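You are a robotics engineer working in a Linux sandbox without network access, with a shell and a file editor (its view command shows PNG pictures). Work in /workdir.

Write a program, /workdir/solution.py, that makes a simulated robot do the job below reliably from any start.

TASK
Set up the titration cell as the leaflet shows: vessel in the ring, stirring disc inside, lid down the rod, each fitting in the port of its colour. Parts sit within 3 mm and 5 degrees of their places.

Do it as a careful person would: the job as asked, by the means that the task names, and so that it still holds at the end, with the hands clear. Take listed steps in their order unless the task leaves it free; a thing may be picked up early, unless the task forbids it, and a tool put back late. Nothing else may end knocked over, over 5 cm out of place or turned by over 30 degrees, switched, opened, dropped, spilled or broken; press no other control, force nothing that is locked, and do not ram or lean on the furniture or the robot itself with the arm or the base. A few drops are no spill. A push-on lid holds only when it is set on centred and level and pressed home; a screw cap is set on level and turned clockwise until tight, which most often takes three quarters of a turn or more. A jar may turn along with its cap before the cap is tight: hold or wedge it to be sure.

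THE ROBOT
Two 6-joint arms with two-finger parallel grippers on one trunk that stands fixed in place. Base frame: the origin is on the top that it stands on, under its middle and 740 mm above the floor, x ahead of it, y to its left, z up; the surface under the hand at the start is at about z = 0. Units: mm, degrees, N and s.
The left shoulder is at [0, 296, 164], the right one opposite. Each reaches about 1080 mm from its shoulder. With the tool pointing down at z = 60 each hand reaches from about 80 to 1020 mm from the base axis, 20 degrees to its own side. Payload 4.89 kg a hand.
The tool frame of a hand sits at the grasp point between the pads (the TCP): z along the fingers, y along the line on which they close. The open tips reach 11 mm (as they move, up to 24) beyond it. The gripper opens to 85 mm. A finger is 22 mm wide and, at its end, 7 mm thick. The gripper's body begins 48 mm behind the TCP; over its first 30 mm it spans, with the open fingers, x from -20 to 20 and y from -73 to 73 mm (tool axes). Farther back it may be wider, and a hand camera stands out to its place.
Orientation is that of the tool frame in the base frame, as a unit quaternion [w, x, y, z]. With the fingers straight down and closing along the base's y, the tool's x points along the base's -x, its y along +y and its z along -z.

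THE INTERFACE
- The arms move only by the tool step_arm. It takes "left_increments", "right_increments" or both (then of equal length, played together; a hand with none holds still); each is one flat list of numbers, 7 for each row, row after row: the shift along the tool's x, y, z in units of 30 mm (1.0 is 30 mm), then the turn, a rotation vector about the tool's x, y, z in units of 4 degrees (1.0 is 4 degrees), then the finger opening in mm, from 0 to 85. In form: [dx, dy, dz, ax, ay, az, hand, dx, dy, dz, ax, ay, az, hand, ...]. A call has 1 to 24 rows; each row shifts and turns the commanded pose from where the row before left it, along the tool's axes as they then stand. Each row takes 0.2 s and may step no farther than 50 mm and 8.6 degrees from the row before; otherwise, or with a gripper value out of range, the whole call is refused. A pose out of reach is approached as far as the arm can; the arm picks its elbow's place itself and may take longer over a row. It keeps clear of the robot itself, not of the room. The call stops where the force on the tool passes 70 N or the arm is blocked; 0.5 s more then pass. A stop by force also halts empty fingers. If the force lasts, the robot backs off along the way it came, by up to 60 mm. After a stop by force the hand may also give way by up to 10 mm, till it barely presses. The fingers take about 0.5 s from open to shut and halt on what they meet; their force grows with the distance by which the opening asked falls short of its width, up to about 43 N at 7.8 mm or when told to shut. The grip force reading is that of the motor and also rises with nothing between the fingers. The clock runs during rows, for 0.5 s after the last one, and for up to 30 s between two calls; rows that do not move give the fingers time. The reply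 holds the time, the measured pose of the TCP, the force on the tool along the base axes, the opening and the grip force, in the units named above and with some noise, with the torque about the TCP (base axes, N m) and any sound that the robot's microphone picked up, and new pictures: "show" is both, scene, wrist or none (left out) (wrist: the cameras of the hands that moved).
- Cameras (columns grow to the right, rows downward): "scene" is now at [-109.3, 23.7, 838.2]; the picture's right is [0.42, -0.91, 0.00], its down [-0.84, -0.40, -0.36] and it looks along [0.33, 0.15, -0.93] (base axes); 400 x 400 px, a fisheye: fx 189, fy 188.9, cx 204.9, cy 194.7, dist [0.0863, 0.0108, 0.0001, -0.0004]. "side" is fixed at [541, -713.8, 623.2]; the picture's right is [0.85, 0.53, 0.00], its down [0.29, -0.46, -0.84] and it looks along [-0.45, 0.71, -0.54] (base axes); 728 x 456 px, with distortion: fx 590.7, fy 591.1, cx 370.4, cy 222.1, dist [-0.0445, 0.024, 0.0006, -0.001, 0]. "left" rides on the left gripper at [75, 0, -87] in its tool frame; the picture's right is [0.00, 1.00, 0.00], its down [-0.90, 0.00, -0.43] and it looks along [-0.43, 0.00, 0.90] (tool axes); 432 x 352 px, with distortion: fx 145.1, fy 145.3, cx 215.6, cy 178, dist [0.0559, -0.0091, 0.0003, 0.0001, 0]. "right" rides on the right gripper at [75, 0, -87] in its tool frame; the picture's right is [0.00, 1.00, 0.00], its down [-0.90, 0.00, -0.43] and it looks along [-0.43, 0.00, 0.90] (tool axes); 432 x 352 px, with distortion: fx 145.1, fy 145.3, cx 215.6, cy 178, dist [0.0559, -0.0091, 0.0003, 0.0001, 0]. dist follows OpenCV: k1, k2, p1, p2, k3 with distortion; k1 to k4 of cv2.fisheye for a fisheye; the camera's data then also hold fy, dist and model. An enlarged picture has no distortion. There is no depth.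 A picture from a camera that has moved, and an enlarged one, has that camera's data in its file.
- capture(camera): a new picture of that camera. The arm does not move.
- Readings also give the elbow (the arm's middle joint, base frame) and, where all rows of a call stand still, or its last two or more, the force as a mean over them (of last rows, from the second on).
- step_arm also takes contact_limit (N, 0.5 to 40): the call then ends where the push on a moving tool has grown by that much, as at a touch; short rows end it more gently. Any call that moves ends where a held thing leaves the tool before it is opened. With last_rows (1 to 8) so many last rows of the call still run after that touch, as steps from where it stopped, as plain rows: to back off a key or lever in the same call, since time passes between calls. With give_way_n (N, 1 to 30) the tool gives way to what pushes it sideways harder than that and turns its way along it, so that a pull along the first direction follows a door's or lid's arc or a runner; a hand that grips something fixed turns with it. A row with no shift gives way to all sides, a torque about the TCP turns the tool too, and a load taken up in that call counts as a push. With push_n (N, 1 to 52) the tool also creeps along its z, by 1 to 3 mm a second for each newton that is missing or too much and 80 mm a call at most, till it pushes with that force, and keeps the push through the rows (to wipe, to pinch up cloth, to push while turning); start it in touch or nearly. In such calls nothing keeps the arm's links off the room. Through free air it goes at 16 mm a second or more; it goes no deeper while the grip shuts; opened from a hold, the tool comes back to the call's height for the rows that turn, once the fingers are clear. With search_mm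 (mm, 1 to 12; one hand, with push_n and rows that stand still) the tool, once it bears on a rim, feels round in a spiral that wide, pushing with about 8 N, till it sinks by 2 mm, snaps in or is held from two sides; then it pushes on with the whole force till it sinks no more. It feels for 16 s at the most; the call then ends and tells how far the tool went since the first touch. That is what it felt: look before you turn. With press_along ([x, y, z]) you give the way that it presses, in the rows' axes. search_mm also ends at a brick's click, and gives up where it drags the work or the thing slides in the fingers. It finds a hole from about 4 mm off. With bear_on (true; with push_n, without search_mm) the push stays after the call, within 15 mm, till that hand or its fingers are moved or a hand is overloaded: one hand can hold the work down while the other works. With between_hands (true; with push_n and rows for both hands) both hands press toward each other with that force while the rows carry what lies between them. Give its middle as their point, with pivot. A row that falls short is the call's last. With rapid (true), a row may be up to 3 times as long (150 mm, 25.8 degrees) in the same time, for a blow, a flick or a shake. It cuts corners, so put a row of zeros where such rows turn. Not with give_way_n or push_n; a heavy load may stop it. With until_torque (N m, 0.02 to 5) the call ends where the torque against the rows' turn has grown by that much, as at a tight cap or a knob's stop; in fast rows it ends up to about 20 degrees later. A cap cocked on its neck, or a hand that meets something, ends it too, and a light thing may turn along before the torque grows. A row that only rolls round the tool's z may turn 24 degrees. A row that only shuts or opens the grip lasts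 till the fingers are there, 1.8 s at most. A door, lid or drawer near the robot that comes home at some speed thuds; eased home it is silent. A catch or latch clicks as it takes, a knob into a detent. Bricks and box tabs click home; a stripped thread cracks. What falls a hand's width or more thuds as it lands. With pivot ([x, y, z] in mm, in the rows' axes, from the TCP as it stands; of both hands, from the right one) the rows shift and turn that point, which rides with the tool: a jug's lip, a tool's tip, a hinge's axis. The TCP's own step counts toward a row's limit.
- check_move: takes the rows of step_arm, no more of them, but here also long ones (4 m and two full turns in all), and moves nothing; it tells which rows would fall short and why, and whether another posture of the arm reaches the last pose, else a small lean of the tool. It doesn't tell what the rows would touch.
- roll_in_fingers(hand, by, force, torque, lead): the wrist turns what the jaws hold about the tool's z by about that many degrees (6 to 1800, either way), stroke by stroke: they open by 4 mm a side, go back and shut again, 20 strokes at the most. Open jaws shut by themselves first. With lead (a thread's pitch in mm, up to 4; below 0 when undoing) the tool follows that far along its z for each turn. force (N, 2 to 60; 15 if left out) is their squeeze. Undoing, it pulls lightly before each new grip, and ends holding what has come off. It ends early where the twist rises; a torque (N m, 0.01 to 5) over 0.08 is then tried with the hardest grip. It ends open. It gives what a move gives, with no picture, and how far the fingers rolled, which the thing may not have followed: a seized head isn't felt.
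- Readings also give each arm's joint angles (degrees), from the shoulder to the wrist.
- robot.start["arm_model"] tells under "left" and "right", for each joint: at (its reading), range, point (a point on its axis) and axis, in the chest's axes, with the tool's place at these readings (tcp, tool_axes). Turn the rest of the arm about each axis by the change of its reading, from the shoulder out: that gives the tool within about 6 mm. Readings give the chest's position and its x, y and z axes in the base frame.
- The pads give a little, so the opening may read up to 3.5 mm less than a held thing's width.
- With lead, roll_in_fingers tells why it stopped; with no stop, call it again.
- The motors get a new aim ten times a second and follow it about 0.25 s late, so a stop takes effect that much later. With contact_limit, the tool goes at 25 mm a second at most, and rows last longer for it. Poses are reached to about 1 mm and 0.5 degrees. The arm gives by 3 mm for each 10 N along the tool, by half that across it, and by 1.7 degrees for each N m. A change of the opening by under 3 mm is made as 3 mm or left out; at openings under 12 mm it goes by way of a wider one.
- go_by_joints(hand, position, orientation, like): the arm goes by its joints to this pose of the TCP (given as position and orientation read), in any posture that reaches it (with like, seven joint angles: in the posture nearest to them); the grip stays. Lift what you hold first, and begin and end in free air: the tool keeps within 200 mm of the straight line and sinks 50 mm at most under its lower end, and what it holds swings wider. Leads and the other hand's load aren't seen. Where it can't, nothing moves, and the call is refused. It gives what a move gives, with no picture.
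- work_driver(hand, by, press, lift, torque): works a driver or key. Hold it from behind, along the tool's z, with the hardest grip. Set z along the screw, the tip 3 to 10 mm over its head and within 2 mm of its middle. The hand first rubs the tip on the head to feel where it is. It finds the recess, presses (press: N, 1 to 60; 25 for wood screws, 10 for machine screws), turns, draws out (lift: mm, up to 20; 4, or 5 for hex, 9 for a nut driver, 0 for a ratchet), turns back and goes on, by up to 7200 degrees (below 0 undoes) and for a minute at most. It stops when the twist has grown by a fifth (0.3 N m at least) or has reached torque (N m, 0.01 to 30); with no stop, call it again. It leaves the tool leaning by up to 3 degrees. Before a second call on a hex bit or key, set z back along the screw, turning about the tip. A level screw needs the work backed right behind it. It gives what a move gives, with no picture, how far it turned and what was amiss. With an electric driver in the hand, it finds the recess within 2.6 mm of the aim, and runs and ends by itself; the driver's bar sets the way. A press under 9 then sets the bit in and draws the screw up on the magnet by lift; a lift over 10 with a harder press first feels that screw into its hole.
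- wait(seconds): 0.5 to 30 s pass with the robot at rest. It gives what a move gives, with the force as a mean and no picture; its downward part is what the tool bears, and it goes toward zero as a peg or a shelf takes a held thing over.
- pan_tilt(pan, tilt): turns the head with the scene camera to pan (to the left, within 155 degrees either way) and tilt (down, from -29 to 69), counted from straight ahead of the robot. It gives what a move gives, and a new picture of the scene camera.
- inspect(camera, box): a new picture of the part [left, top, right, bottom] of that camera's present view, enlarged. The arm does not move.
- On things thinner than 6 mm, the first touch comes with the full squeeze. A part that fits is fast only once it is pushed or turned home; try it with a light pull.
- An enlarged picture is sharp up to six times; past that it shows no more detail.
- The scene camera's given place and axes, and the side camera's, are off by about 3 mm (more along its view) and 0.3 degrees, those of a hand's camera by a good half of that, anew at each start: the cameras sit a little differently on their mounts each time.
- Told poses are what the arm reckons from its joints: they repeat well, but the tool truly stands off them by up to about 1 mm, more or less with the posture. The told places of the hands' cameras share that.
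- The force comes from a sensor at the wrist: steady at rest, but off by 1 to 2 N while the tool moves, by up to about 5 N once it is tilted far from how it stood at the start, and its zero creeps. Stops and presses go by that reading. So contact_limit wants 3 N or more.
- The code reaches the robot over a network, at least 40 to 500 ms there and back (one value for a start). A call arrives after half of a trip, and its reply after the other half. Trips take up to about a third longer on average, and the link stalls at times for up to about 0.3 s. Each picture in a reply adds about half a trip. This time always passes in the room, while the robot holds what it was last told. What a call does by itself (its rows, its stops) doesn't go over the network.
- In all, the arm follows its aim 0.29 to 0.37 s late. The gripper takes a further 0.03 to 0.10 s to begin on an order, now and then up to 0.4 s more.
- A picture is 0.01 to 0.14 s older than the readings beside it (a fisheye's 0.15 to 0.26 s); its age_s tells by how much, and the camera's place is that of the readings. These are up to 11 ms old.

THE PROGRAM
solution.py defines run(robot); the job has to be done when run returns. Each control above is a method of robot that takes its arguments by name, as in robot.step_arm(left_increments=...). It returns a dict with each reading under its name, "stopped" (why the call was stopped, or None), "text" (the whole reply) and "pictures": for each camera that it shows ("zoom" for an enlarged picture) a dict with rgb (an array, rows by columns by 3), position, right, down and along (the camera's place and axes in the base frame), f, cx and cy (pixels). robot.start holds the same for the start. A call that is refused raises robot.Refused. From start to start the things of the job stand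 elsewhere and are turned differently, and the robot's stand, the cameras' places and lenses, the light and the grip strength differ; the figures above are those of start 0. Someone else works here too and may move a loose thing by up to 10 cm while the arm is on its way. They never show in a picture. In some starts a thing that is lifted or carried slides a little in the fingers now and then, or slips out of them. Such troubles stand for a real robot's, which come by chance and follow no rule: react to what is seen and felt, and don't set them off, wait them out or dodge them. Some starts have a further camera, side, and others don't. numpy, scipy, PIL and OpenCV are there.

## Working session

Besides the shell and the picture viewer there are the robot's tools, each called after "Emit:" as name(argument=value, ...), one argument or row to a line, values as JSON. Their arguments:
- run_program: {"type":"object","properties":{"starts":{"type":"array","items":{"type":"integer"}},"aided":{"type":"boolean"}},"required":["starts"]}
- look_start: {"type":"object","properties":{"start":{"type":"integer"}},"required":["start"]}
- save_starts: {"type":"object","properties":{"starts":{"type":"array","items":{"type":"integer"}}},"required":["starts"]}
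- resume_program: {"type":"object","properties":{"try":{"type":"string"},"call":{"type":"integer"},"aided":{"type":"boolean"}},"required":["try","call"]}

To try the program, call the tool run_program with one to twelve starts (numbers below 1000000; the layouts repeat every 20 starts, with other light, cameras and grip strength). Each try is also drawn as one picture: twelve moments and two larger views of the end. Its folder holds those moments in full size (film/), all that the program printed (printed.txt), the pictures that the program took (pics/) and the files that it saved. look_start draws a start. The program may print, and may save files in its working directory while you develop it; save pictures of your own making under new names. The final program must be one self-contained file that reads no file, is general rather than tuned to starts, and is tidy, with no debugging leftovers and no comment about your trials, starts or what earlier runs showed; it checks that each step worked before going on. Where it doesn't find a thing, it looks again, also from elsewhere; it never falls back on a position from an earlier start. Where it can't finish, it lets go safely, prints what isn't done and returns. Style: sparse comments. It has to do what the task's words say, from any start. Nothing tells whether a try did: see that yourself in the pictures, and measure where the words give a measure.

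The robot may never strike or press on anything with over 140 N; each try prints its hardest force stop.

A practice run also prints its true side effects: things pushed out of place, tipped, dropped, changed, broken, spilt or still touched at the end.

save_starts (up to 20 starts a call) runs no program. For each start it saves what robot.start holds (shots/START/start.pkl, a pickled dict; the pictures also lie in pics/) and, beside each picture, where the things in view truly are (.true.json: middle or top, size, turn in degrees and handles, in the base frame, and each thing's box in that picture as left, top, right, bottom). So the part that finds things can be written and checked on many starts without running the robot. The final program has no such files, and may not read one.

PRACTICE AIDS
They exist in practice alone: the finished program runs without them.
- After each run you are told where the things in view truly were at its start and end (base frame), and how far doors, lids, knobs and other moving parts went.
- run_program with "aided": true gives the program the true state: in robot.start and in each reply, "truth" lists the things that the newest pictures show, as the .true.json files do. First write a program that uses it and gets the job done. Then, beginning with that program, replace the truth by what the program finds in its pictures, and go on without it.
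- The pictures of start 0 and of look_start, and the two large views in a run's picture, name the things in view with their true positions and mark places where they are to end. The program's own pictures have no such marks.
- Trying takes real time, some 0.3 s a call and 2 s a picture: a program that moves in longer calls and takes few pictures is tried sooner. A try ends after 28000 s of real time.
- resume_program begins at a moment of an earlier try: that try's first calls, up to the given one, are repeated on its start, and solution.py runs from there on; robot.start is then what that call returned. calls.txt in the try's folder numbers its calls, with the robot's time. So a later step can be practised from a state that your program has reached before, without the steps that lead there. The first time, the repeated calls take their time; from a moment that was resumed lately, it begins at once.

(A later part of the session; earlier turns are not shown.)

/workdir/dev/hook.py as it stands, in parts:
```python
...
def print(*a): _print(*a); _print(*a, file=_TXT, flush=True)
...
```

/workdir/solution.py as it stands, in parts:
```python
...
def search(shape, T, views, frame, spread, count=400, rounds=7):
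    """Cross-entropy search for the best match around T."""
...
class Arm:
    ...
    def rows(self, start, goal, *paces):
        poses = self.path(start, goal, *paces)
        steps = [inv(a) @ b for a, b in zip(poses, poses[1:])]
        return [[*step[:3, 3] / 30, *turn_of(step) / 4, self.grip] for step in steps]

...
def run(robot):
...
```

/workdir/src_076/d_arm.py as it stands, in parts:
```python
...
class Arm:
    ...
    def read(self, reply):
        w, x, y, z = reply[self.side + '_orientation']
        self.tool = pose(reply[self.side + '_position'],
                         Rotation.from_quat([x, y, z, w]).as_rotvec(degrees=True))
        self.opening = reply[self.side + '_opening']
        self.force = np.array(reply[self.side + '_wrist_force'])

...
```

Emit:
run_program(
  starts=[2041,3163,4728,5509,6671,7015,8236,9357,10480,11222,12394,13907],
)

```text
start 2041: the program ran to its end; ended at 614 s after 359 calls; force stops 0; side effects: none; picture: runs/078_start2041/film.png
truly, at the start (base frame, mm): titration stand middle [323.0, -80.0, 80.0], turned 44.0 degrees; titration vessel middle [375.0, 277.0, 46.0], turned 40.0 degrees; stirring disc middle [299.0, 222.0, 13.0], turned -88.0 degrees; cell lid middle [329.0, 117.0, 22.0], turned 52.0 degrees; septum plug middle [302.0, -312.0, 76.0], turned -88.0 degrees; dosing tip middle [298.0, -228.0, 61.0], turned -88.0 degrees; platinum electrode middle [304.0, -354.0, 69.0], turned -88.0 degrees; drying tube middle [300.0, -270.0, 102.0], turned -88.0 degrees; titration cell leaflet middle [550.0, -23.0, 133.0], turned -94.0 degrees; lens wipe box middle [640.0, -560.0, 35.0], turned -97.0 degrees; fitting holder middle [297.0, -291.0, 37.0], turned -88.0 degrees; cell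 parts holder middle [339.0, 163.0, 4.0], turned -88.0 degrees; label tape roll middle [640.0, 440.0, 10.0], turned -90.0 degrees
truly, at the end (base frame, mm): titration stand middle [323.0, -80.0, 80.0], turned 44.0 degrees; titration vessel middle [334.0, -90.0, 86.0], turned -21.0 degrees; stirring disc middle [333.0, -90.0, 55.0], turned -126.0 degrees; cell lid middle [319.0, -75.0, 133.0], turned 44.0 degrees; septum plug middle [334.0, -108.0, 140.0], turned 4.0 degrees; dosing tip middle [352.0, -90.0, 125.0], turned -101.0 degrees; platinum electrode middle [316.0, -90.0, 133.0], turned -104.0 degrees; drying tube middle [335.0, -73.0, 166.0], turned -43.0 degrees
The cell is set up.

start 3163: the program ran to its end; ended at 500 s after 328 calls; force stops 0; side effects: none; picture: runs/078_start3163/film.png
truly, at the start (base frame, mm): titration stand middle [353.0, -49.0, 80.0], turned -113.0 degrees; titration vessel middle [376.0, 301.0, 46.0], turned -47.0 degrees; stirring disc middle [283.0, 251.0, 13.0], turned -92.0 degrees; cell lid middle [325.0, 118.0, 22.0], turned -80.0 degrees; septum plug middle [311.0, -348.0, 76.0], turned -115.0 degrees; dosing tip middle [347.0, -272.0, 61.0], turned -115.0 degrees; platinum electrode middle [293.0, -386.0, 69.0], turned -115.0 degrees; drying tube middle [329.0, -310.0, 102.0], turned -115.0 degrees; titration cell leaflet middle [590.0, -25.0, 133.0], turned -94.0 degrees; lens wipe box middle [640.0, -560.0, 35.0], turned -97.0 degrees; fitting holder middle [317.0, -327.0, 37.0], turned -115.0 degrees; cell parts holder middle [320.0, 190.0, 4.0], turned -92.0 degrees
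truly, at the end (base frame, mm): titration stand middle [353.0, -49.0, 80.0], turned -113.0 degrees; titration vessel middle [341.0, -43.0, 86.0], turned -98.0 degrees; stirring disc middle [341.0, -43.0, 55.0], turned -111.0 degrees; cell lid middle [361.0, -51.0, 133.0], turned -114.0 degrees; septum plug middle [335.0, -26.0, 140.0], turned -125.0 degrees; dosing tip middle [325.0, -49.0, 125.0], turned -98.0 degrees; platinum electrode middle [358.0, -36.0, 133.0], turned -94.0 degrees; drying tube middle [348.0, -59.0, 166.0], turned -45.0 degrees
The cell is set up.

start 4728: the program ran to its end; ended at 535 s after 366 calls; force stops 0; side effects: none; picture: runs/078_start4728/film.png
truly, at the start (base frame, mm): titration stand middle [335.0, 46.0, 80.0], turned -177.0 degrees; titration vessel middle [341.0, 409.0, 48.0], turned -105.0 degrees; stirring disc middle [277.0, 427.0, 13.0], turned -105.0 degrees; cell lid middle [337.0, 274.0, 22.0], turned 39.0 degrees; septum plug middle [317.0, -181.0, 76.0], turned -76.0 degrees; dosing tip middle [296.0, -99.0, 61.0], turned -76.0 degrees; platinum electrode middle [327.0, -221.0, 69.0], turned -76.0 degrees; drying tube middle [307.0, -140.0, 102.0], turned -76.0 degrees; titration cell leaflet middle [558.0, 166.0, 133.0], turned -97.0 degrees; fitting holder middle [308.0, -161.0, 37.0], turned -76.0 degrees; lens wipe box middle [640.0, -410.0, 35.0], turned -97.0 degrees; label tape roll middle [640.0, 590.0, 10.0], turned -90.0 degrees; cell parts holder middle [298.0, 359.0, 4.0], turned -105.0 degrees
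truly, at the end (base frame, mm): titration stand middle [335.0, 46.0, 80.0], turned -177.0 degrees; titration vessel middle [336.0, 60.0, 86.0], turned -178.0 degrees; stirring disc middle [335.0, 60.0, 55.0], turned -162.0 degrees; cell lid middle [336.0, 39.0, 133.0], turned -178.0 degrees; septum plug middle [348.0, 74.0, 140.0], turned -104.0 degrees; dosing tip middle [323.0, 73.0, 125.0], turned -149.0 degrees; platinum electrode middle [349.0, 49.0, 133.0], turned 0.0 degrees; drying tube middle [324.0, 48.0, 166.0], turned -104.0 degrees; titration cell leaflet middle [558.0, 166.0, 133.0], turned -97.0 degrees; lens wipe box middle [640.0, -410.0, 35.0], turned -97.0 degrees
The cell is set up.

start 5509: the program ran to its end; ended at 451 s after 323 calls; force stops 0; side effects: none; picture: runs/078_start5509/film.png
truly, at the start (base frame, mm): titration stand middle [318.0, -27.0, 80.0], turned 105.0 degrees; titration vessel middle [224.0, 282.0, 48.0], turned 107.0 degrees; stirring disc middle [315.0, 264.0, 13.0], turned 12.0 degrees; cell lid middle [246.0, 150.0, 18.0], turned -105.0 degrees; septum plug middle [234.0, -249.0, 76.0], turned -90.0 degrees; dosing tip middle [235.0, -165.0, 61.0], turned -90.0 degrees; platinum electrode middle [234.0, -291.0, 69.0], turned -90.0 degrees; drying tube middle [234.0, -207.0, 102.0], turned -90.0 degrees; titration cell leaflet middle [532.0, 36.0, 133.0], turned -86.0 degrees; lens wipe box middle [590.0, -510.0, 35.0], turned -97.0 degrees; fitting holder middle [230.0, -228.0, 37.0], turned -90.0 degrees
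truly, at the end (base frame, mm): titration stand middle [318.0, -27.0, 80.0], turned 105.0 degrees; titration vessel middle [332.0, -23.0, 86.0], turned 76.0 degrees; stirring disc middle [331.0, -23.0, 55.0], turned -24.0 degrees; cell lid middle [311.0, -29.0, 133.0], turned 105.0 degrees; septum plug middle [347.0, -32.0, 140.0], turned -106.0 degrees; dosing tip middle [341.0, -7.0, 125.0], turned -45.0 degrees; platinum electrode middle [323.0, -38.0, 133.0], turned -61.0 degrees; drying tube middle [317.0, -14.0, 166.0], turned -1.0 degrees; lens wipe box middle [590.0, -510.0, 35.0], turned -97.0 degrees
The cell is set up.

start 6671: the program ran to its end; ended at 621 s after 415 calls; force stops 0; side effects: none; picture: runs/078_start6671/film.png
truly, at the start (base frame, mm): titration stand middle [225.0, -16.0, 80.0], turned 146.0 degrees; titration vessel middle [263.0, 278.0, 48.0], turned 78.0 degrees; stirring disc middle [188.0, 327.0, 10.0], turned 23.0 degrees; cell lid middle [188.0, 151.0, 22.0], turned -66.0 degrees; septum plug middle [207.0, -311.0, 76.0], turned -93.0 degrees; dosing tip middle [212.0, -227.0, 61.0], turned -93.0 degrees; platinum electrode middle [205.0, -353.0, 69.0], turned -93.0 degrees; drying tube middle [210.0, -269.0, 102.0], turned -93.0 degrees; titration cell leaflet middle [455.0, 0.0, 133.0], turned -97.0 degrees; fitting holder middle [205.0, -290.0, 37.0], turned -93.0 degrees; lens wipe box middle [540.0, -510.0, 35.0], turned -97.0 degrees
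truly, at the end (base frame, mm): titration stand middle [225.0, -16.0, 80.0], turned 146.0 degrees; titration vessel middle [233.0, -5.0, 86.0], turned 14.0 degrees; stirring disc middle [233.0, -4.0, 55.0], turned -70.0 degrees; cell lid middle [221.0, -22.0, 133.0], turned 146.0 degrees; septum plug middle [251.0, -1.0, 140.0], turned -111.0 degrees; dosing tip middle [230.0, 13.0, 125.0], turned 173.0 degrees; platinum electrode middle [237.0, -21.0, 133.0], turned -23.0 degrees; drying tube middle [216.0, -8.0, 166.0], turned -112.0 degrees; lens wipe box middle [540.0, -510.0, 35.0], turned -97.0 degrees
lid: it slipped out of the fingers
The cell is set up.

start 7015: the program ran to its end; ended at 552 s after 323 calls; force stops 0; side effects: none; picture: runs/078_start7015/film.png
truly, at the start (base frame, mm): titration stand middle [342.0, 77.0, 80.0], turned 66.0 degrees; titration vessel middle [344.0, 412.0, 48.0], turned -33.0 degrees; stirring disc middle [272.0, 406.0, 13.0], turned -100.0 degrees; cell lid middle [371.0, 309.0, 22.0], turned -97.0 degrees; septum plug middle [349.0, -149.0, 76.0], turned -56.0 degrees; dosing tip middle [302.0, -80.0, 61.0], turned -56.0 degrees; platinum electrode middle [372.0, -184.0, 69.0], turned -56.0 degrees; drying tube middle [326.0, -115.0, 102.0], turned -56.0 degrees; titration cell leaflet middle [593.0, 28.0, 133.0], turned -87.0 degrees; fitting holder middle [334.0, -134.0, 37.0], turned -56.0 degrees; lens wipe box middle [640.0, -410.0, 35.0], turned -97.0 degrees; cell parts holder middle [299.0, 340.0, 4.0], turned -100.0 degrees
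truly, at the end (base frame, mm): titration stand middle [342.0, 77.0, 80.0], turned 66.0 degrees; titration vessel middle [355.0, 72.0, 86.0], turned -101.0 degrees; stirring disc middle [356.0, 72.0, 55.0], turned -154.0 degrees; cell lid middle [336.0, 81.0, 133.0], turned 67.0 degrees; septum plug middle [363.0, 56.0, 140.0], turned 26.0 degrees; dosing tip middle [373.0, 79.0, 125.0], turned 41.0 degrees; platinum electrode middle [340.0, 65.0, 133.0], turned -80.0 degrees; drying tube middle [350.0, 89.0, 166.0], turned -20.0 degrees; lens wipe box middle [640.0, -410.0, 35.0], turned -97.0 degrees
The cell is set up.

start 8236: the program ran to its end; ended at 599 s after 356 calls; force stops 0; side effects: none; picture: runs/078_start8236/film.png
truly, at the start (base frame, mm): titration stand middle [239.0, -67.0, 80.0], turned -68.0 degrees; titration vessel middle [330.0, 220.0, 48.0], turned -34.0 degrees; stirring disc middle [235.0, 211.0, 13.0], turned -89.0 degrees; cell lid middle [315.0, 83.0, 22.0], turned -172.0 degrees; septum plug middle [287.0, -311.0, 76.0], turned -90.0 degrees; dosing tip middle [286.0, -227.0, 61.0], turned -90.0 degrees; platinum electrode middle [287.0, -353.0, 69.0], turned -90.0 degrees; drying tube middle [286.0, -269.0, 102.0], turned -90.0 degrees; titration cell leaflet middle [509.0, -129.0, 133.0], turned -94.0 degrees; lens wipe box middle [590.0, -560.0, 35.0], turned -97.0 degrees; fitting holder middle [282.0, -290.0, 37.0], turned -90.0 degrees
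truly, at the end (base frame, mm): titration stand middle [239.0, -67.0, 80.0], turned -68.0 degrees; titration vessel middle [226.0, -72.0, 86.0], turned -43.0 degrees; stirring disc middle [226.0, -73.0, 55.0], turned -118.0 degrees; cell lid middle [246.0, -64.0, 133.0], turned -69.0 degrees; septum plug middle [210.0, -65.0, 140.0], turned 23.0 degrees; dosing tip middle [219.0, -88.0, 125.0], turned -38.0 degrees; platinum electrode middle [234.0, -56.0, 133.0], turned -39.0 degrees; drying tube middle [243.0, -79.0, 166.0], turned 22.0 degrees; label tape roll middle [590.0, 440.0, 10.0], turned -90.0 degrees
The cell is set up.

start 9357: the program ran to its end; ended at 532 s after 356 calls; force stops 0; side effects: none; picture: runs/078_start9357/film.png
truly, at the start (base frame, mm): titration stand middle [343.0, -114.0, 80.0], turned 70.0 degrees; titration vessel middle [346.0, 266.0, 48.0], turned 56.0 degrees; stirring disc middle [288.0, 183.0, 13.0], turned 112.0 degrees; cell lid middle [314.0, 80.0, 19.0], turned -155.0 degrees; septum plug middle [294.0, -369.0, 76.0], turned -84.0 degrees; dosing tip middle [285.0, -285.0, 61.0], turned -84.0 degrees; platinum electrode middle [299.0, -411.0, 69.0], turned -84.0 degrees; drying tube middle [289.0, -327.0, 102.0], turned -84.0 degrees; titration cell leaflet middle [569.0, -120.0, 133.0], turned -83.0 degrees; cell parts holder middle [299.0, 194.0, 4.0], turned -80.0 degrees; fitting holder middle [288.0, -348.0, 37.0], turned -84.0 degrees
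truly, at the end (base frame, mm): titration stand middle [343.0, -114.0, 80.0], turned 70.0 degrees; titration vessel middle [356.0, -119.0, 86.0], turned 7.0 degrees; stirring disc middle [356.0, -119.0, 55.0], turned 91.0 degrees; cell lid middle [336.0, -112.0, 133.0], turned 70.0 degrees; septum plug middle [364.0, -136.0, 140.0], turned 1.0 degrees; dosing tip middle [372.0, -113.0, 125.0], turned 56.0 degrees; platinum electrode middle [340.0, -127.0, 133.0], turned -50.0 degrees; drying tube middle [349.0, -104.0, 166.0], turned 0.0 degrees
lid: it slipped out of the fingers
The cell is set up.

start 10480: the program ran to its end; ended at 619 s after 407 calls; force stops 0; side effects: none; picture: runs/078_start10480/film.png
truly, at the start (base frame, mm): titration stand middle [287.0, -49.0, 80.0], turned -96.0 degrees; titration vessel middle [302.0, 262.0, 48.0], turned -74.0 degrees; stirring disc middle [234.0, 328.0, 11.0], turned 167.0 degrees; cell lid middle [272.0, 139.0, 22.0], turned 152.0 degrees; septum plug middle [275.0, -266.0, 76.0], turned -76.0 degrees; dosing tip middle [254.0, -185.0, 61.0], turned -76.0 degrees; platinum electrode middle [285.0, -307.0, 69.0], turned -76.0 degrees; drying tube middle [264.0, -226.0, 102.0], turned -76.0 degrees; titration cell leaflet middle [546.0, 41.0, 133.0], turned -89.0 degrees; lens wipe box middle [590.0, -510.0, 35.0], turned -97.0 degrees; fitting holder middle [265.0, -247.0, 37.0], turned -76.0 degrees; cell parts holder middle [246.0, 212.0, 4.0], turned -98.0 degrees
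truly, at the end (base frame, mm): titration stand middle [287.0, -49.0, 80.0], turned -96.0 degrees; titration vessel middle [273.0, -48.0, 86.0], turned -126.0 degrees; stirring disc middle [272.0, -48.0, 55.0], turned -94.0 degrees; cell lid middle [295.0, -49.0, 133.0], turned -96.0 degrees; septum plug middle [262.0, -33.0, 140.0], turned -11.0 degrees; dosing tip middle [259.0, -58.0, 125.0], turned -85.0 degrees; platinum electrode middle [287.0, -36.0, 133.0], turned -66.0 degrees; drying tube middle [284.0, -60.0, 166.0], turned -7.0 degrees; lens wipe box middle [590.0, -510.0, 35.0], turned -97.0 degrees
The cell is set up.

start 11222: the program ran to its end; ended at 458 s after 323 calls; force stops 0; side effects: none; picture: runs/078_start11222/film.png
truly, at the start (base frame, mm): titration stand middle [343.0, -50.0, 80.0], turned 19.0 degrees; titration vessel middle [361.0, 283.0, 48.0], turned -113.0 degrees; stirring disc middle [280.0, 253.0, 13.0], turned 61.0 degrees; cell lid middle [293.0, 121.0, 22.0], turned -115.0 degrees; septum plug middle [308.0, -312.0, 76.0], turned -104.0 degrees; dosing tip middle [329.0, -231.0, 61.0], turned -104.0 degrees; platinum electrode middle [298.0, -353.0, 69.0], turned -104.0 degrees; drying tube middle [319.0, -272.0, 102.0], turned -104.0 degrees; titration cell leaflet middle [583.0, 35.0, 133.0], turned -89.0 degrees; lens wipe box middle [640.0, -560.0, 35.0], turned -97.0 degrees; fitting holder middle [310.0, -291.0, 37.0], turned -104.0 degrees; cell parts holder middle [298.0, 203.0, 4.0], turned -100.0 degrees
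truly, at the end (base frame, mm): titration stand middle [343.0, -50.0, 80.0], turned 19.0 degrees; titration vessel middle [348.0, -63.0, 86.0], turned -153.0 degrees; stirring disc middle [349.0, -63.0, 55.0], turned 35.0 degrees; cell lid middle [341.0, -43.0, 133.0], turned 19.0 degrees; septum plug middle [341.0, -79.0, 140.0], turned -116.0 degrees; dosing tip middle [364.0, -71.0, 125.0], turned -130.0 degrees; platinum electrode middle [332.0, -56.0, 133.0], turned 20.0 degrees; drying tube middle [356.0, -47.0, 166.0], turned -70.0 degrees
The cell is set up.

start 12394: the program ran to its end; ended at 522 s after 359 calls; force stops 0; side effects: none; picture: runs/078_start12394/film.png
truly, at the start (base frame, mm): titration stand middle [185.0, -19.0, 80.0], turned -172.0 degrees; titration vessel middle [268.0, 330.0, 48.0], turned 120.0 degrees; stirring disc middle [195.0, 288.0, 13.0], turned 50.0 degrees; cell lid middle [251.0, 161.0, 22.0], turned -106.0 degrees; septum plug middle [222.0, -263.0, 76.0], turned -101.0 degrees; dosing tip middle [238.0, -180.0, 61.0], turned -101.0 degrees; platinum electrode middle [213.0, -304.0, 69.0], turned -101.0 degrees; drying tube middle [230.0, -221.0, 102.0], turned -101.0 degrees; lens wipe box middle [540.0, -510.0, 35.0], turned -97.0 degrees; titration cell leaflet middle [456.0, 64.0, 133.0], turned -84.0 degrees; fitting holder middle [222.0, -241.0, 37.0], turned -101.0 degrees
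truly, at the end (base frame, mm): titration stand middle [185.0, -19.0, 80.0], turned -172.0 degrees; titration vessel middle [184.0, -5.0, 86.0], turned 53.0 degrees; stirring disc middle [184.0, -5.0, 55.0], turned 59.0 degrees; cell lid middle [186.0, -27.0, 133.0], turned -173.0 degrees; septum plug middle [195.0, 9.0, 140.0], turned -111.0 degrees; dosing tip middle [170.0, 6.0, 125.0], turned -157.0 degrees; platinum electrode middle [198.0, -16.0, 133.0], turned -7.0 degrees; drying tube middle [173.0, -19.0, 166.0], turned -99.0 degrees; lens wipe box middle [540.0, -510.0, 35.0], turned -97.0 degrees
The cell is set up.

start 13907: the program ran to its end; ended at 542 s after 361 calls; force stops 0; side effects: none; picture: runs/078_start13907/film.png
truly, at the start (base frame, mm): titration stand middle [307.0, -170.0, 80.0], turned 106.0 degrees; titration vessel middle [303.0, 218.0, 48.0], turned -102.0 degrees; stirring disc middle [239.0, 232.0, 13.0], turned -102.0 degrees; cell lid middle [294.0, 101.0, 22.0], turned 114.0 degrees; septum plug middle [307.0, -420.0, 76.0], turned -95.0 degrees; dosing tip middle [314.0, -336.0, 61.0], turned -95.0 degrees; platinum electrode middle [303.0, -462.0, 69.0], turned -95.0 degrees; drying tube middle [310.0, -378.0, 102.0], turned -95.0 degrees; lens wipe box middle [590.0, -610.0, 35.0], turned -97.0 degrees; titration cell leaflet middle [534.0, -131.0, 133.0], turned -85.0 degrees; cell parts holder middle [263.0, 165.0, 4.0], turned -102.0 degrees; fitting holder middle [305.0, -398.0, 37.0], turned -95.0 degrees
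truly, at the end (base frame, mm): titration stand middle [307.0, -170.0, 80.0], turned 106.0 degrees; titration vessel middle [321.0, -166.0, 86.0], turned -132.0 degrees; stirring disc middle [321.0, -166.0, 55.0], turned -120.0 degrees; cell lid middle [301.0, -172.0, 133.0], turned 106.0 degrees; septum plug middle [337.0, -175.0, 140.0], turned -2.0 degrees; dosing tip middle [330.0, -151.0, 125.0], turned 88.0 degrees; platinum electrode middle [313.0, -182.0, 133.0], turned -19.0 degrees; drying tube middle [306.0, -158.0, 166.0], turned 11.0 degrees; label tape roll middle [590.0, 390.0, 10.0], turned -90.0 degrees; titration cell leaflet middle [534.0, -131.0, 133.0], turned -85.0 degrees
lid: it slipped out of the fingers
lid: it slipped out of the fingers
The cell is set up.
```

```bash
cd /workdir && python - <<'E'
s=open('dev/measure.py').read()
a=s.index("D='''")+5; b=s.index("'''",a)
s=s[:a]+'''2041 323 -80 44 334 -90 333 -90 319 -75 44 334 -108 352 -90 316 -90 335 -73
3163 353 -49 -113 341 -43 341 -43 361 -51 -114 335 -26 325 -49 358 -36 348 -59
4728 335 46 -177 336 60 335 60 336 39 -178 348 74 323 73 349 49 324 48
5509 318 -27 105 332 -23 331 -23 311 -29 105 347 -32 341 -7 323 -38 317 -14
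6671 225 -16 146 233 -5 233 -4 221 -22 146 251 -1 230 13 237 -21 216 -8
7015 342 77 66 355 72 356 72 336 81 67 363 56 373 79 340 65 350 89
8236 239 -67 -68 226 -72 226 -73 246 -64 -69 210 -65 219 -88 234 -56 243 -79
9357 343 -114 70 356 -119 356 -119 336 -112 70 364 -136 372 -113 340 -127 349 -104
10480 287 -49 -96 273 -48 272 -48 295 -49 -96 262 -33 259 -58 287 -36 284 -60
11222 343 -50 19 348 -63 349 -63 341 -43 19 341 -79 364 -71 332 -56 356 -47
12394 185 -19 -172 184 -5 184 -5 186 -27 -173 195 9 170 6 198 -16 173 -19
13907 307 -170 106 321 -166 321 -166 301 -172 106 337 -175 330 -151 313 -182 306 -158'''+s[b:]
exec(s)
E
sed -n 100,185p runs/078_start13907/calls.txt | cut -c1-170; grep -n -B12 -A6 "slipped" runs/076_start129/log.txt | cut -c1-200; grep -h "slipped" runs/0[5-7]*/printed.txt | sort | uniq -c
```

```text
2041 [1.3, 0.3, 1.3, 1.6, 1.6, 1.0, 2.1] lid yaw 0.0
3163 [1.0, 1.0, 1.4, 1.9, 1.7, 1.8, 1.6] lid yaw -1.0
4728 [1.7, 0.7, 0.8, 2.1, 2.2, 1.8, 1.9] lid yaw -1.0
5509 [0.6, 0.6, 0.3, 0.3, 1.2, 0.8, 1.0] lid yaw 0.0
6671 [0.6, 0.4, 0.3, 0.8, 0.5, 1.1, 0.6] lid yaw 0.0
7015 [0.7, 1.4, 1.3, 2.2, 2.2, 1.7, 2.0] lid yaw 1.0
8236 [0.2, 0.8, 0.2, 0.4, 0.5, 1.1, 0.7] lid yaw -1.0
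9357 [0.3, 0.3, 0.6, 1.2, 1.7, 0.8, 1.3] lid yaw 0.0
10480 [0.5, 1.2, 1.0, 0.8, 0.7, 0.5, 1.3] lid yaw 0.0
11222 [0.5, 1.5, 0.5, 1.2, 0.6, 0.6, 0.8] lid yaw 0.0
12394 [1.0, 1.0, 0.6, 1.3, 1.2, 0.9, 0.6] lid yaw -1.0
13907 [0.6, 0.6, 1.2, 1.1, 1.0, 1.2, 1.1] lid yaw 0.0
100 157.5 s inspect
101 161.3 s step_arm
102 161.4 s inspect
103 163.4 s step_arm
104 163.6 s inspect
105 164.8 s check_move
106 165.0 s check_move
107 167.3 s step_arm
108 172.8 s step_arm
109 173.0 s inspect
110 176.7 s step_arm
111 178.3 s step_arm
112 179.6 s step_arm
113 181.1 s step_arm
114 182.6 s step_arm
115 184.8 s step_arm
116 186.9 s step_arm
117 187.0 s inspect
118 188.6 s step_arm
119 188.8 s inspect
120 192.5 s step_arm
121 192.6 s inspect
122 194.4 s step_arm
123 194.6 s inspect
124 195.8 s check_move
125 195.9 s check_move
126 198.2 s step_arm
127 203.8 s step_arm
128 203.9 s inspect
129 207.7 s step_arm
130 209.0 s step_arm
131 210.3 s step_arm
132 212.0 s step_arm
133 213.5 s step_arm
134 215.7 s step_arm
135 217.8 s step_arm
136 217.9 s inspect
137 219.5 s step_arm
138 219.6 s inspect
139 223.4 s step_arm
140 223.5 s inspect
141 225.5 s step_arm
142 225.6 s inspect
143 226.8 s check_move
144 226.9 s check_move
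145 229.3 s step_arm
146 234.8 s step_arm
147 234.9 s inspect
148 238.7 s step_arm
149 240.1 s step_arm
150 241.4 s step_arm
151 242.9 s step_arm
152 245.0 s step_arm
153 246.2 s step_arm
154 246.3 s inspect
155 246.7 s check_move
156 248.6 s step_arm
157 248.7 s inspect
158 250.3 s step_arm
159 250.4 s inspect
160 250.8 s check_move
161 252.5 s step_arm
162 254.3 s step_arm
163 254.4 s inspect
164 254.7 s inspect
165 256.0 s step_arm
166 260.9 s step_arm
167 263.0 s step_arm
168 264.5 s step_arm
169 266.4 s step_arm
170 267.5 s step_arm
171 269.2 s step_arm
172 269.4 s inspect
173 271.2 s step_arm
174 271.3 s inspect
175 276.2 s step_arm
176 278.9 s step_arm
177 279.1 s inspect
178 284.1 s step_arm
179 284.2 s inspect
180 287.4 s step_arm
181 287.6 s inspect
182 290.8 s step_arm
183 290.9 s inspect
184 294.1 s step_arm
185 294.2 s inspect
40-[ 92   151] release 25.5 -> 25.2 (0.0s)
41-[ 99   159]   fit#120 find_cell v[29, 30] g0.75 at [331.4 -22.3   0. ] tilt 0.0 hd 104.4 moved [0.2 0.3 0. ]
42-[ 99   159] offset_from_seat stirring disc [ 0.6 -0.4  0.  -0.   0.  -0. ] g0.87 #128 (0.7s)
43-[103   164]   fit#129 locate v[31, 32] g0.90 at [288.7 138.8  18.1] tilt 18.6 hd -104.0 moved [0.3 0.2 0.6]
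44-[103   164] locate lid [ 288.7  138.8   18.1    9.4   19.2 -103. ] g0.90 #129 (0.3s)
45-[105   164] plan_grasp lid bite 14.0 tool [289.3 133.9  33.4] tilt 19 lean 0 roll 26 swing -38/60 (0.7s)
46-[109   175]   fit#130 pick v[33] g0.87 at [289.3 138.7  17.2] tilt 18.1 hd -104.0 moved [ 0.6 -0.1 -1.2]
47-[109   175]   fit#131 pick v[31, 32, 33] g0.85 at [289.3 138.6  17.3] tilt 18.6 hd -104.0 moved [ 0.6 -0.2 -0.9]
48-[112   182] take lid opening 24.0 held [  -0.4    0.    15.4 -127.2  126.9   -0.2] (0.0s)
49-[114   185] SOUND heard: thud
50-[114   185] play stopped in row 7 (left hand): the held thing left the tool; the comman {} at [289.7 134.5 204.4] F [-1.4, 0.0, 1.3] (0.0s)
51-[115   187] release 42 -> 42.0 (0.0s)
52:lid: it slipped out of the fingers
53-[119   191]   fit#132 find_cell v[34, 35] g0.78 at [330.8 -22.3   0. ] tilt 0.0 hd 104.3 moved [-0.6  0.   0. ]
54-[119   191] offset_from_seat lid None g0.87 #134 (0.6s)
55-[123   196]   fit#135 locate v[36, 37] g0.01 at [293.6 161.9  12.4] tilt 10.5 hd -89.8 moved [ 2.3  6.8 -4.1]
56-[131   204] scan lid False [409.   62.7  19.3] g0.83 [309.5   9.3  19.7] g0.13 (4.8s)
57-[135   213]   fit#142 locate v[42, 43] g0.88 at [410.2  63.1  19.7] tilt 0.5 hd -115.5 moved [1.2 0.4 0.1]
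58-[135   213] locate lid [ 410.2   63.1   20.2   -0.    -0.  -115.5] g0.88 #142 (5.5s)
     15 dosing tip: it slipped out of the fingers
      3 drying tube: it slipped out of the fingers
     13 lid: it slipped out of the fingers
      5 platinum electrode: it slipped out of the fingers
     10 septum plug: it slipped out of the fingers
      5 stirring disc: it slipped out of the fingers
     15 vessel: it slipped out of the fingers
```

View /workdir/runs/078_start13907/film.png

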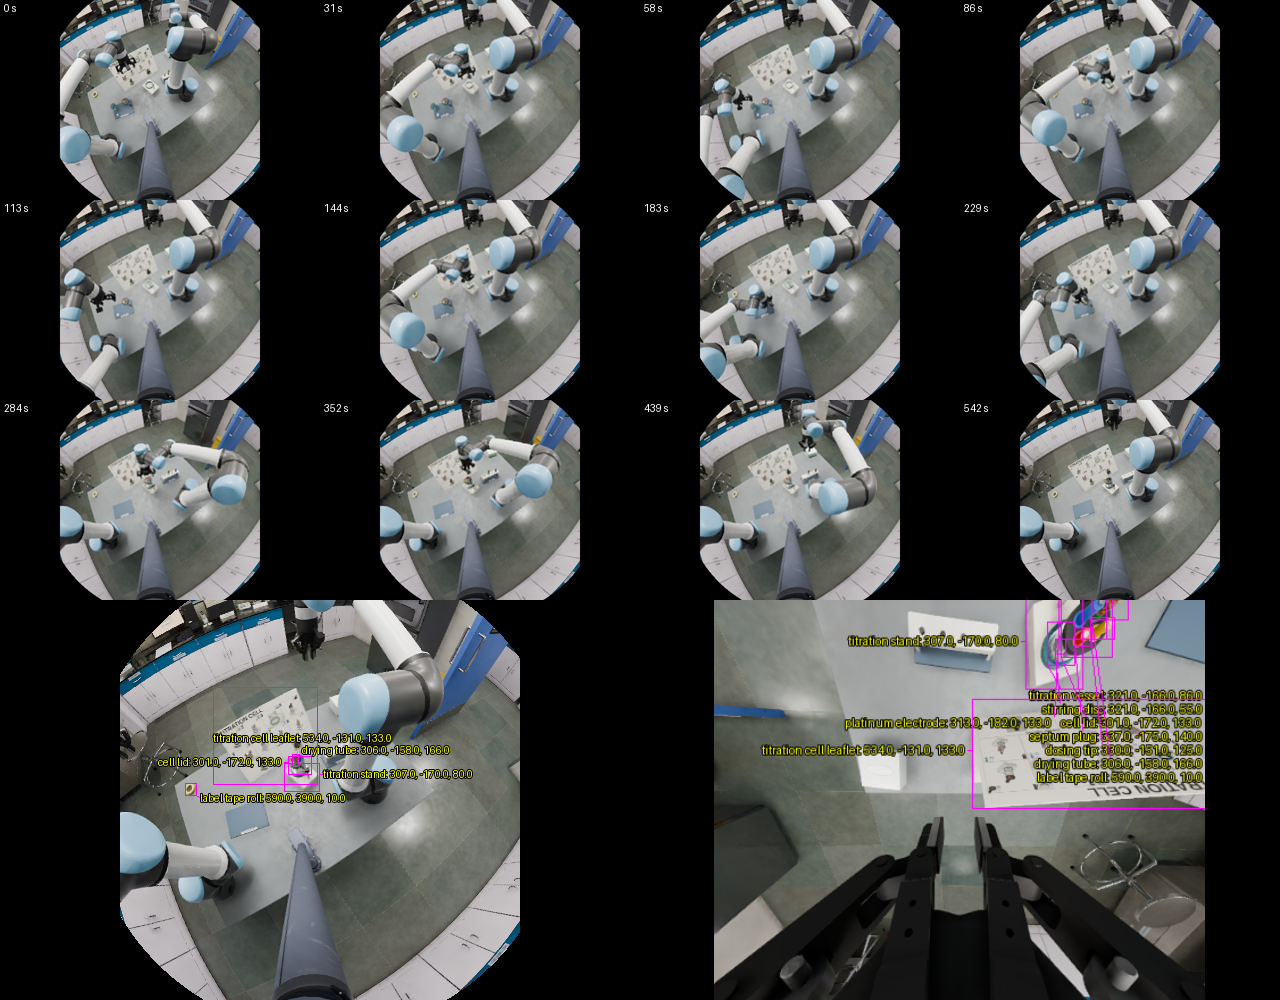

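```bash
cd /workdir && python - <<'E'
import glob,re,collections,numpy as np
slips=collections.Counter(); takes=collections.Counter(); tilts=[]; rows=[]
for d in sorted(glob.glob('runs/0[4-7]*')):
    try: src=open(d+'/solution.py').read(); L=open(d+'/log.txt').read().split('\n')
    except FileNotFoundError: continue
    tail=src.split('development logging')[-1]
    if len(tail)>8200 or tail.count('def run(')>1: continue      # forced-drop and shift harnesses
    cur=None
    for i,l in enumerate(L):
        m=re.search(r'\] take (.*?) opening',l)
        if m: cur=m[1]; takes[cur]+=1; t0=l
        if 'release' in l and 'slipped' not in L[min(i+1,len(L)-1)]: cur=None
        if cur=='lid' and 'sight_load' in l and 'moved' in l:
            v=[float(x) for x in re.search(r'moved \[(.*?)\]',l)[1].split()]; tilts.append(abs(v[4]))
        if 'slipped' in l:
            slips[l.split(':')[0]]+=1; cur=None
            if l.startswith('lid'): rows.append((d,[x[:150] for x in L[i-4:i] if 'take' in x or 'play' in x]))
print('takes',dict(takes)); print('slips',dict(slips))
print('lid tilt change in the fingers, percentiles 50/90/99:',np.percentile(tilts,[50,90,99]),len(tilts))
for r in rows: print(r)
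E
```

```text
takes {'vessel': 66, 'stirring disc': 63, 'lid': 52, 'septum plug': 48, 'dosing tip': 48, 'platinum electrode': 48, 'drying tube': 48}
slips {'lid': 4, 'stirring disc': 3}
lid tilt change in the fingers, percentiles 50/90/99: [0.2  0.7  4.11] 291
('runs/062_start88', ['[112   183] play stopped in row 13 (left hand): the held thing left the tool; the comma {} at [279.8 168.  205.6] F [-0.2, 0.0, -0.1] (0.0s)'])
('runs/071_start100', ['[145   276] take lid opening 24.1 held [  0.    0.   13.3 127.  127.5   0.2] (0.0s)', '[147   280] play stopped in row 7 (left hand): the held thing left the tool; the comman {} at [251.7 100.1 207.5] F [0.5, 0.3, -1.0] (0.0s)'])
('runs/071_start101', ['[146   217] take lid opening 24.1 held [  0.7   0.   13.  127.7 126.8  -0.2] (0.0s)', '[148   219] play stopped in row 4 (left hand): the held thing left the tool; the comman {} at [294.6 145.7 147.1] F [0.3, 0.6, -0.4] (0.0s)'])
('runs/076_start129', ['[112   182] take lid opening 24.0 held [  -0.4    0.    15.4 -127.2  126.9   -0.2] (0.0s)', '[114   185] play stopped in row 7 (left hand): the held thing left the tool; the comman {} at [289.7 134.5 204.4] F [-1.4, 0.0, 1.3] (0.0s)'])
```

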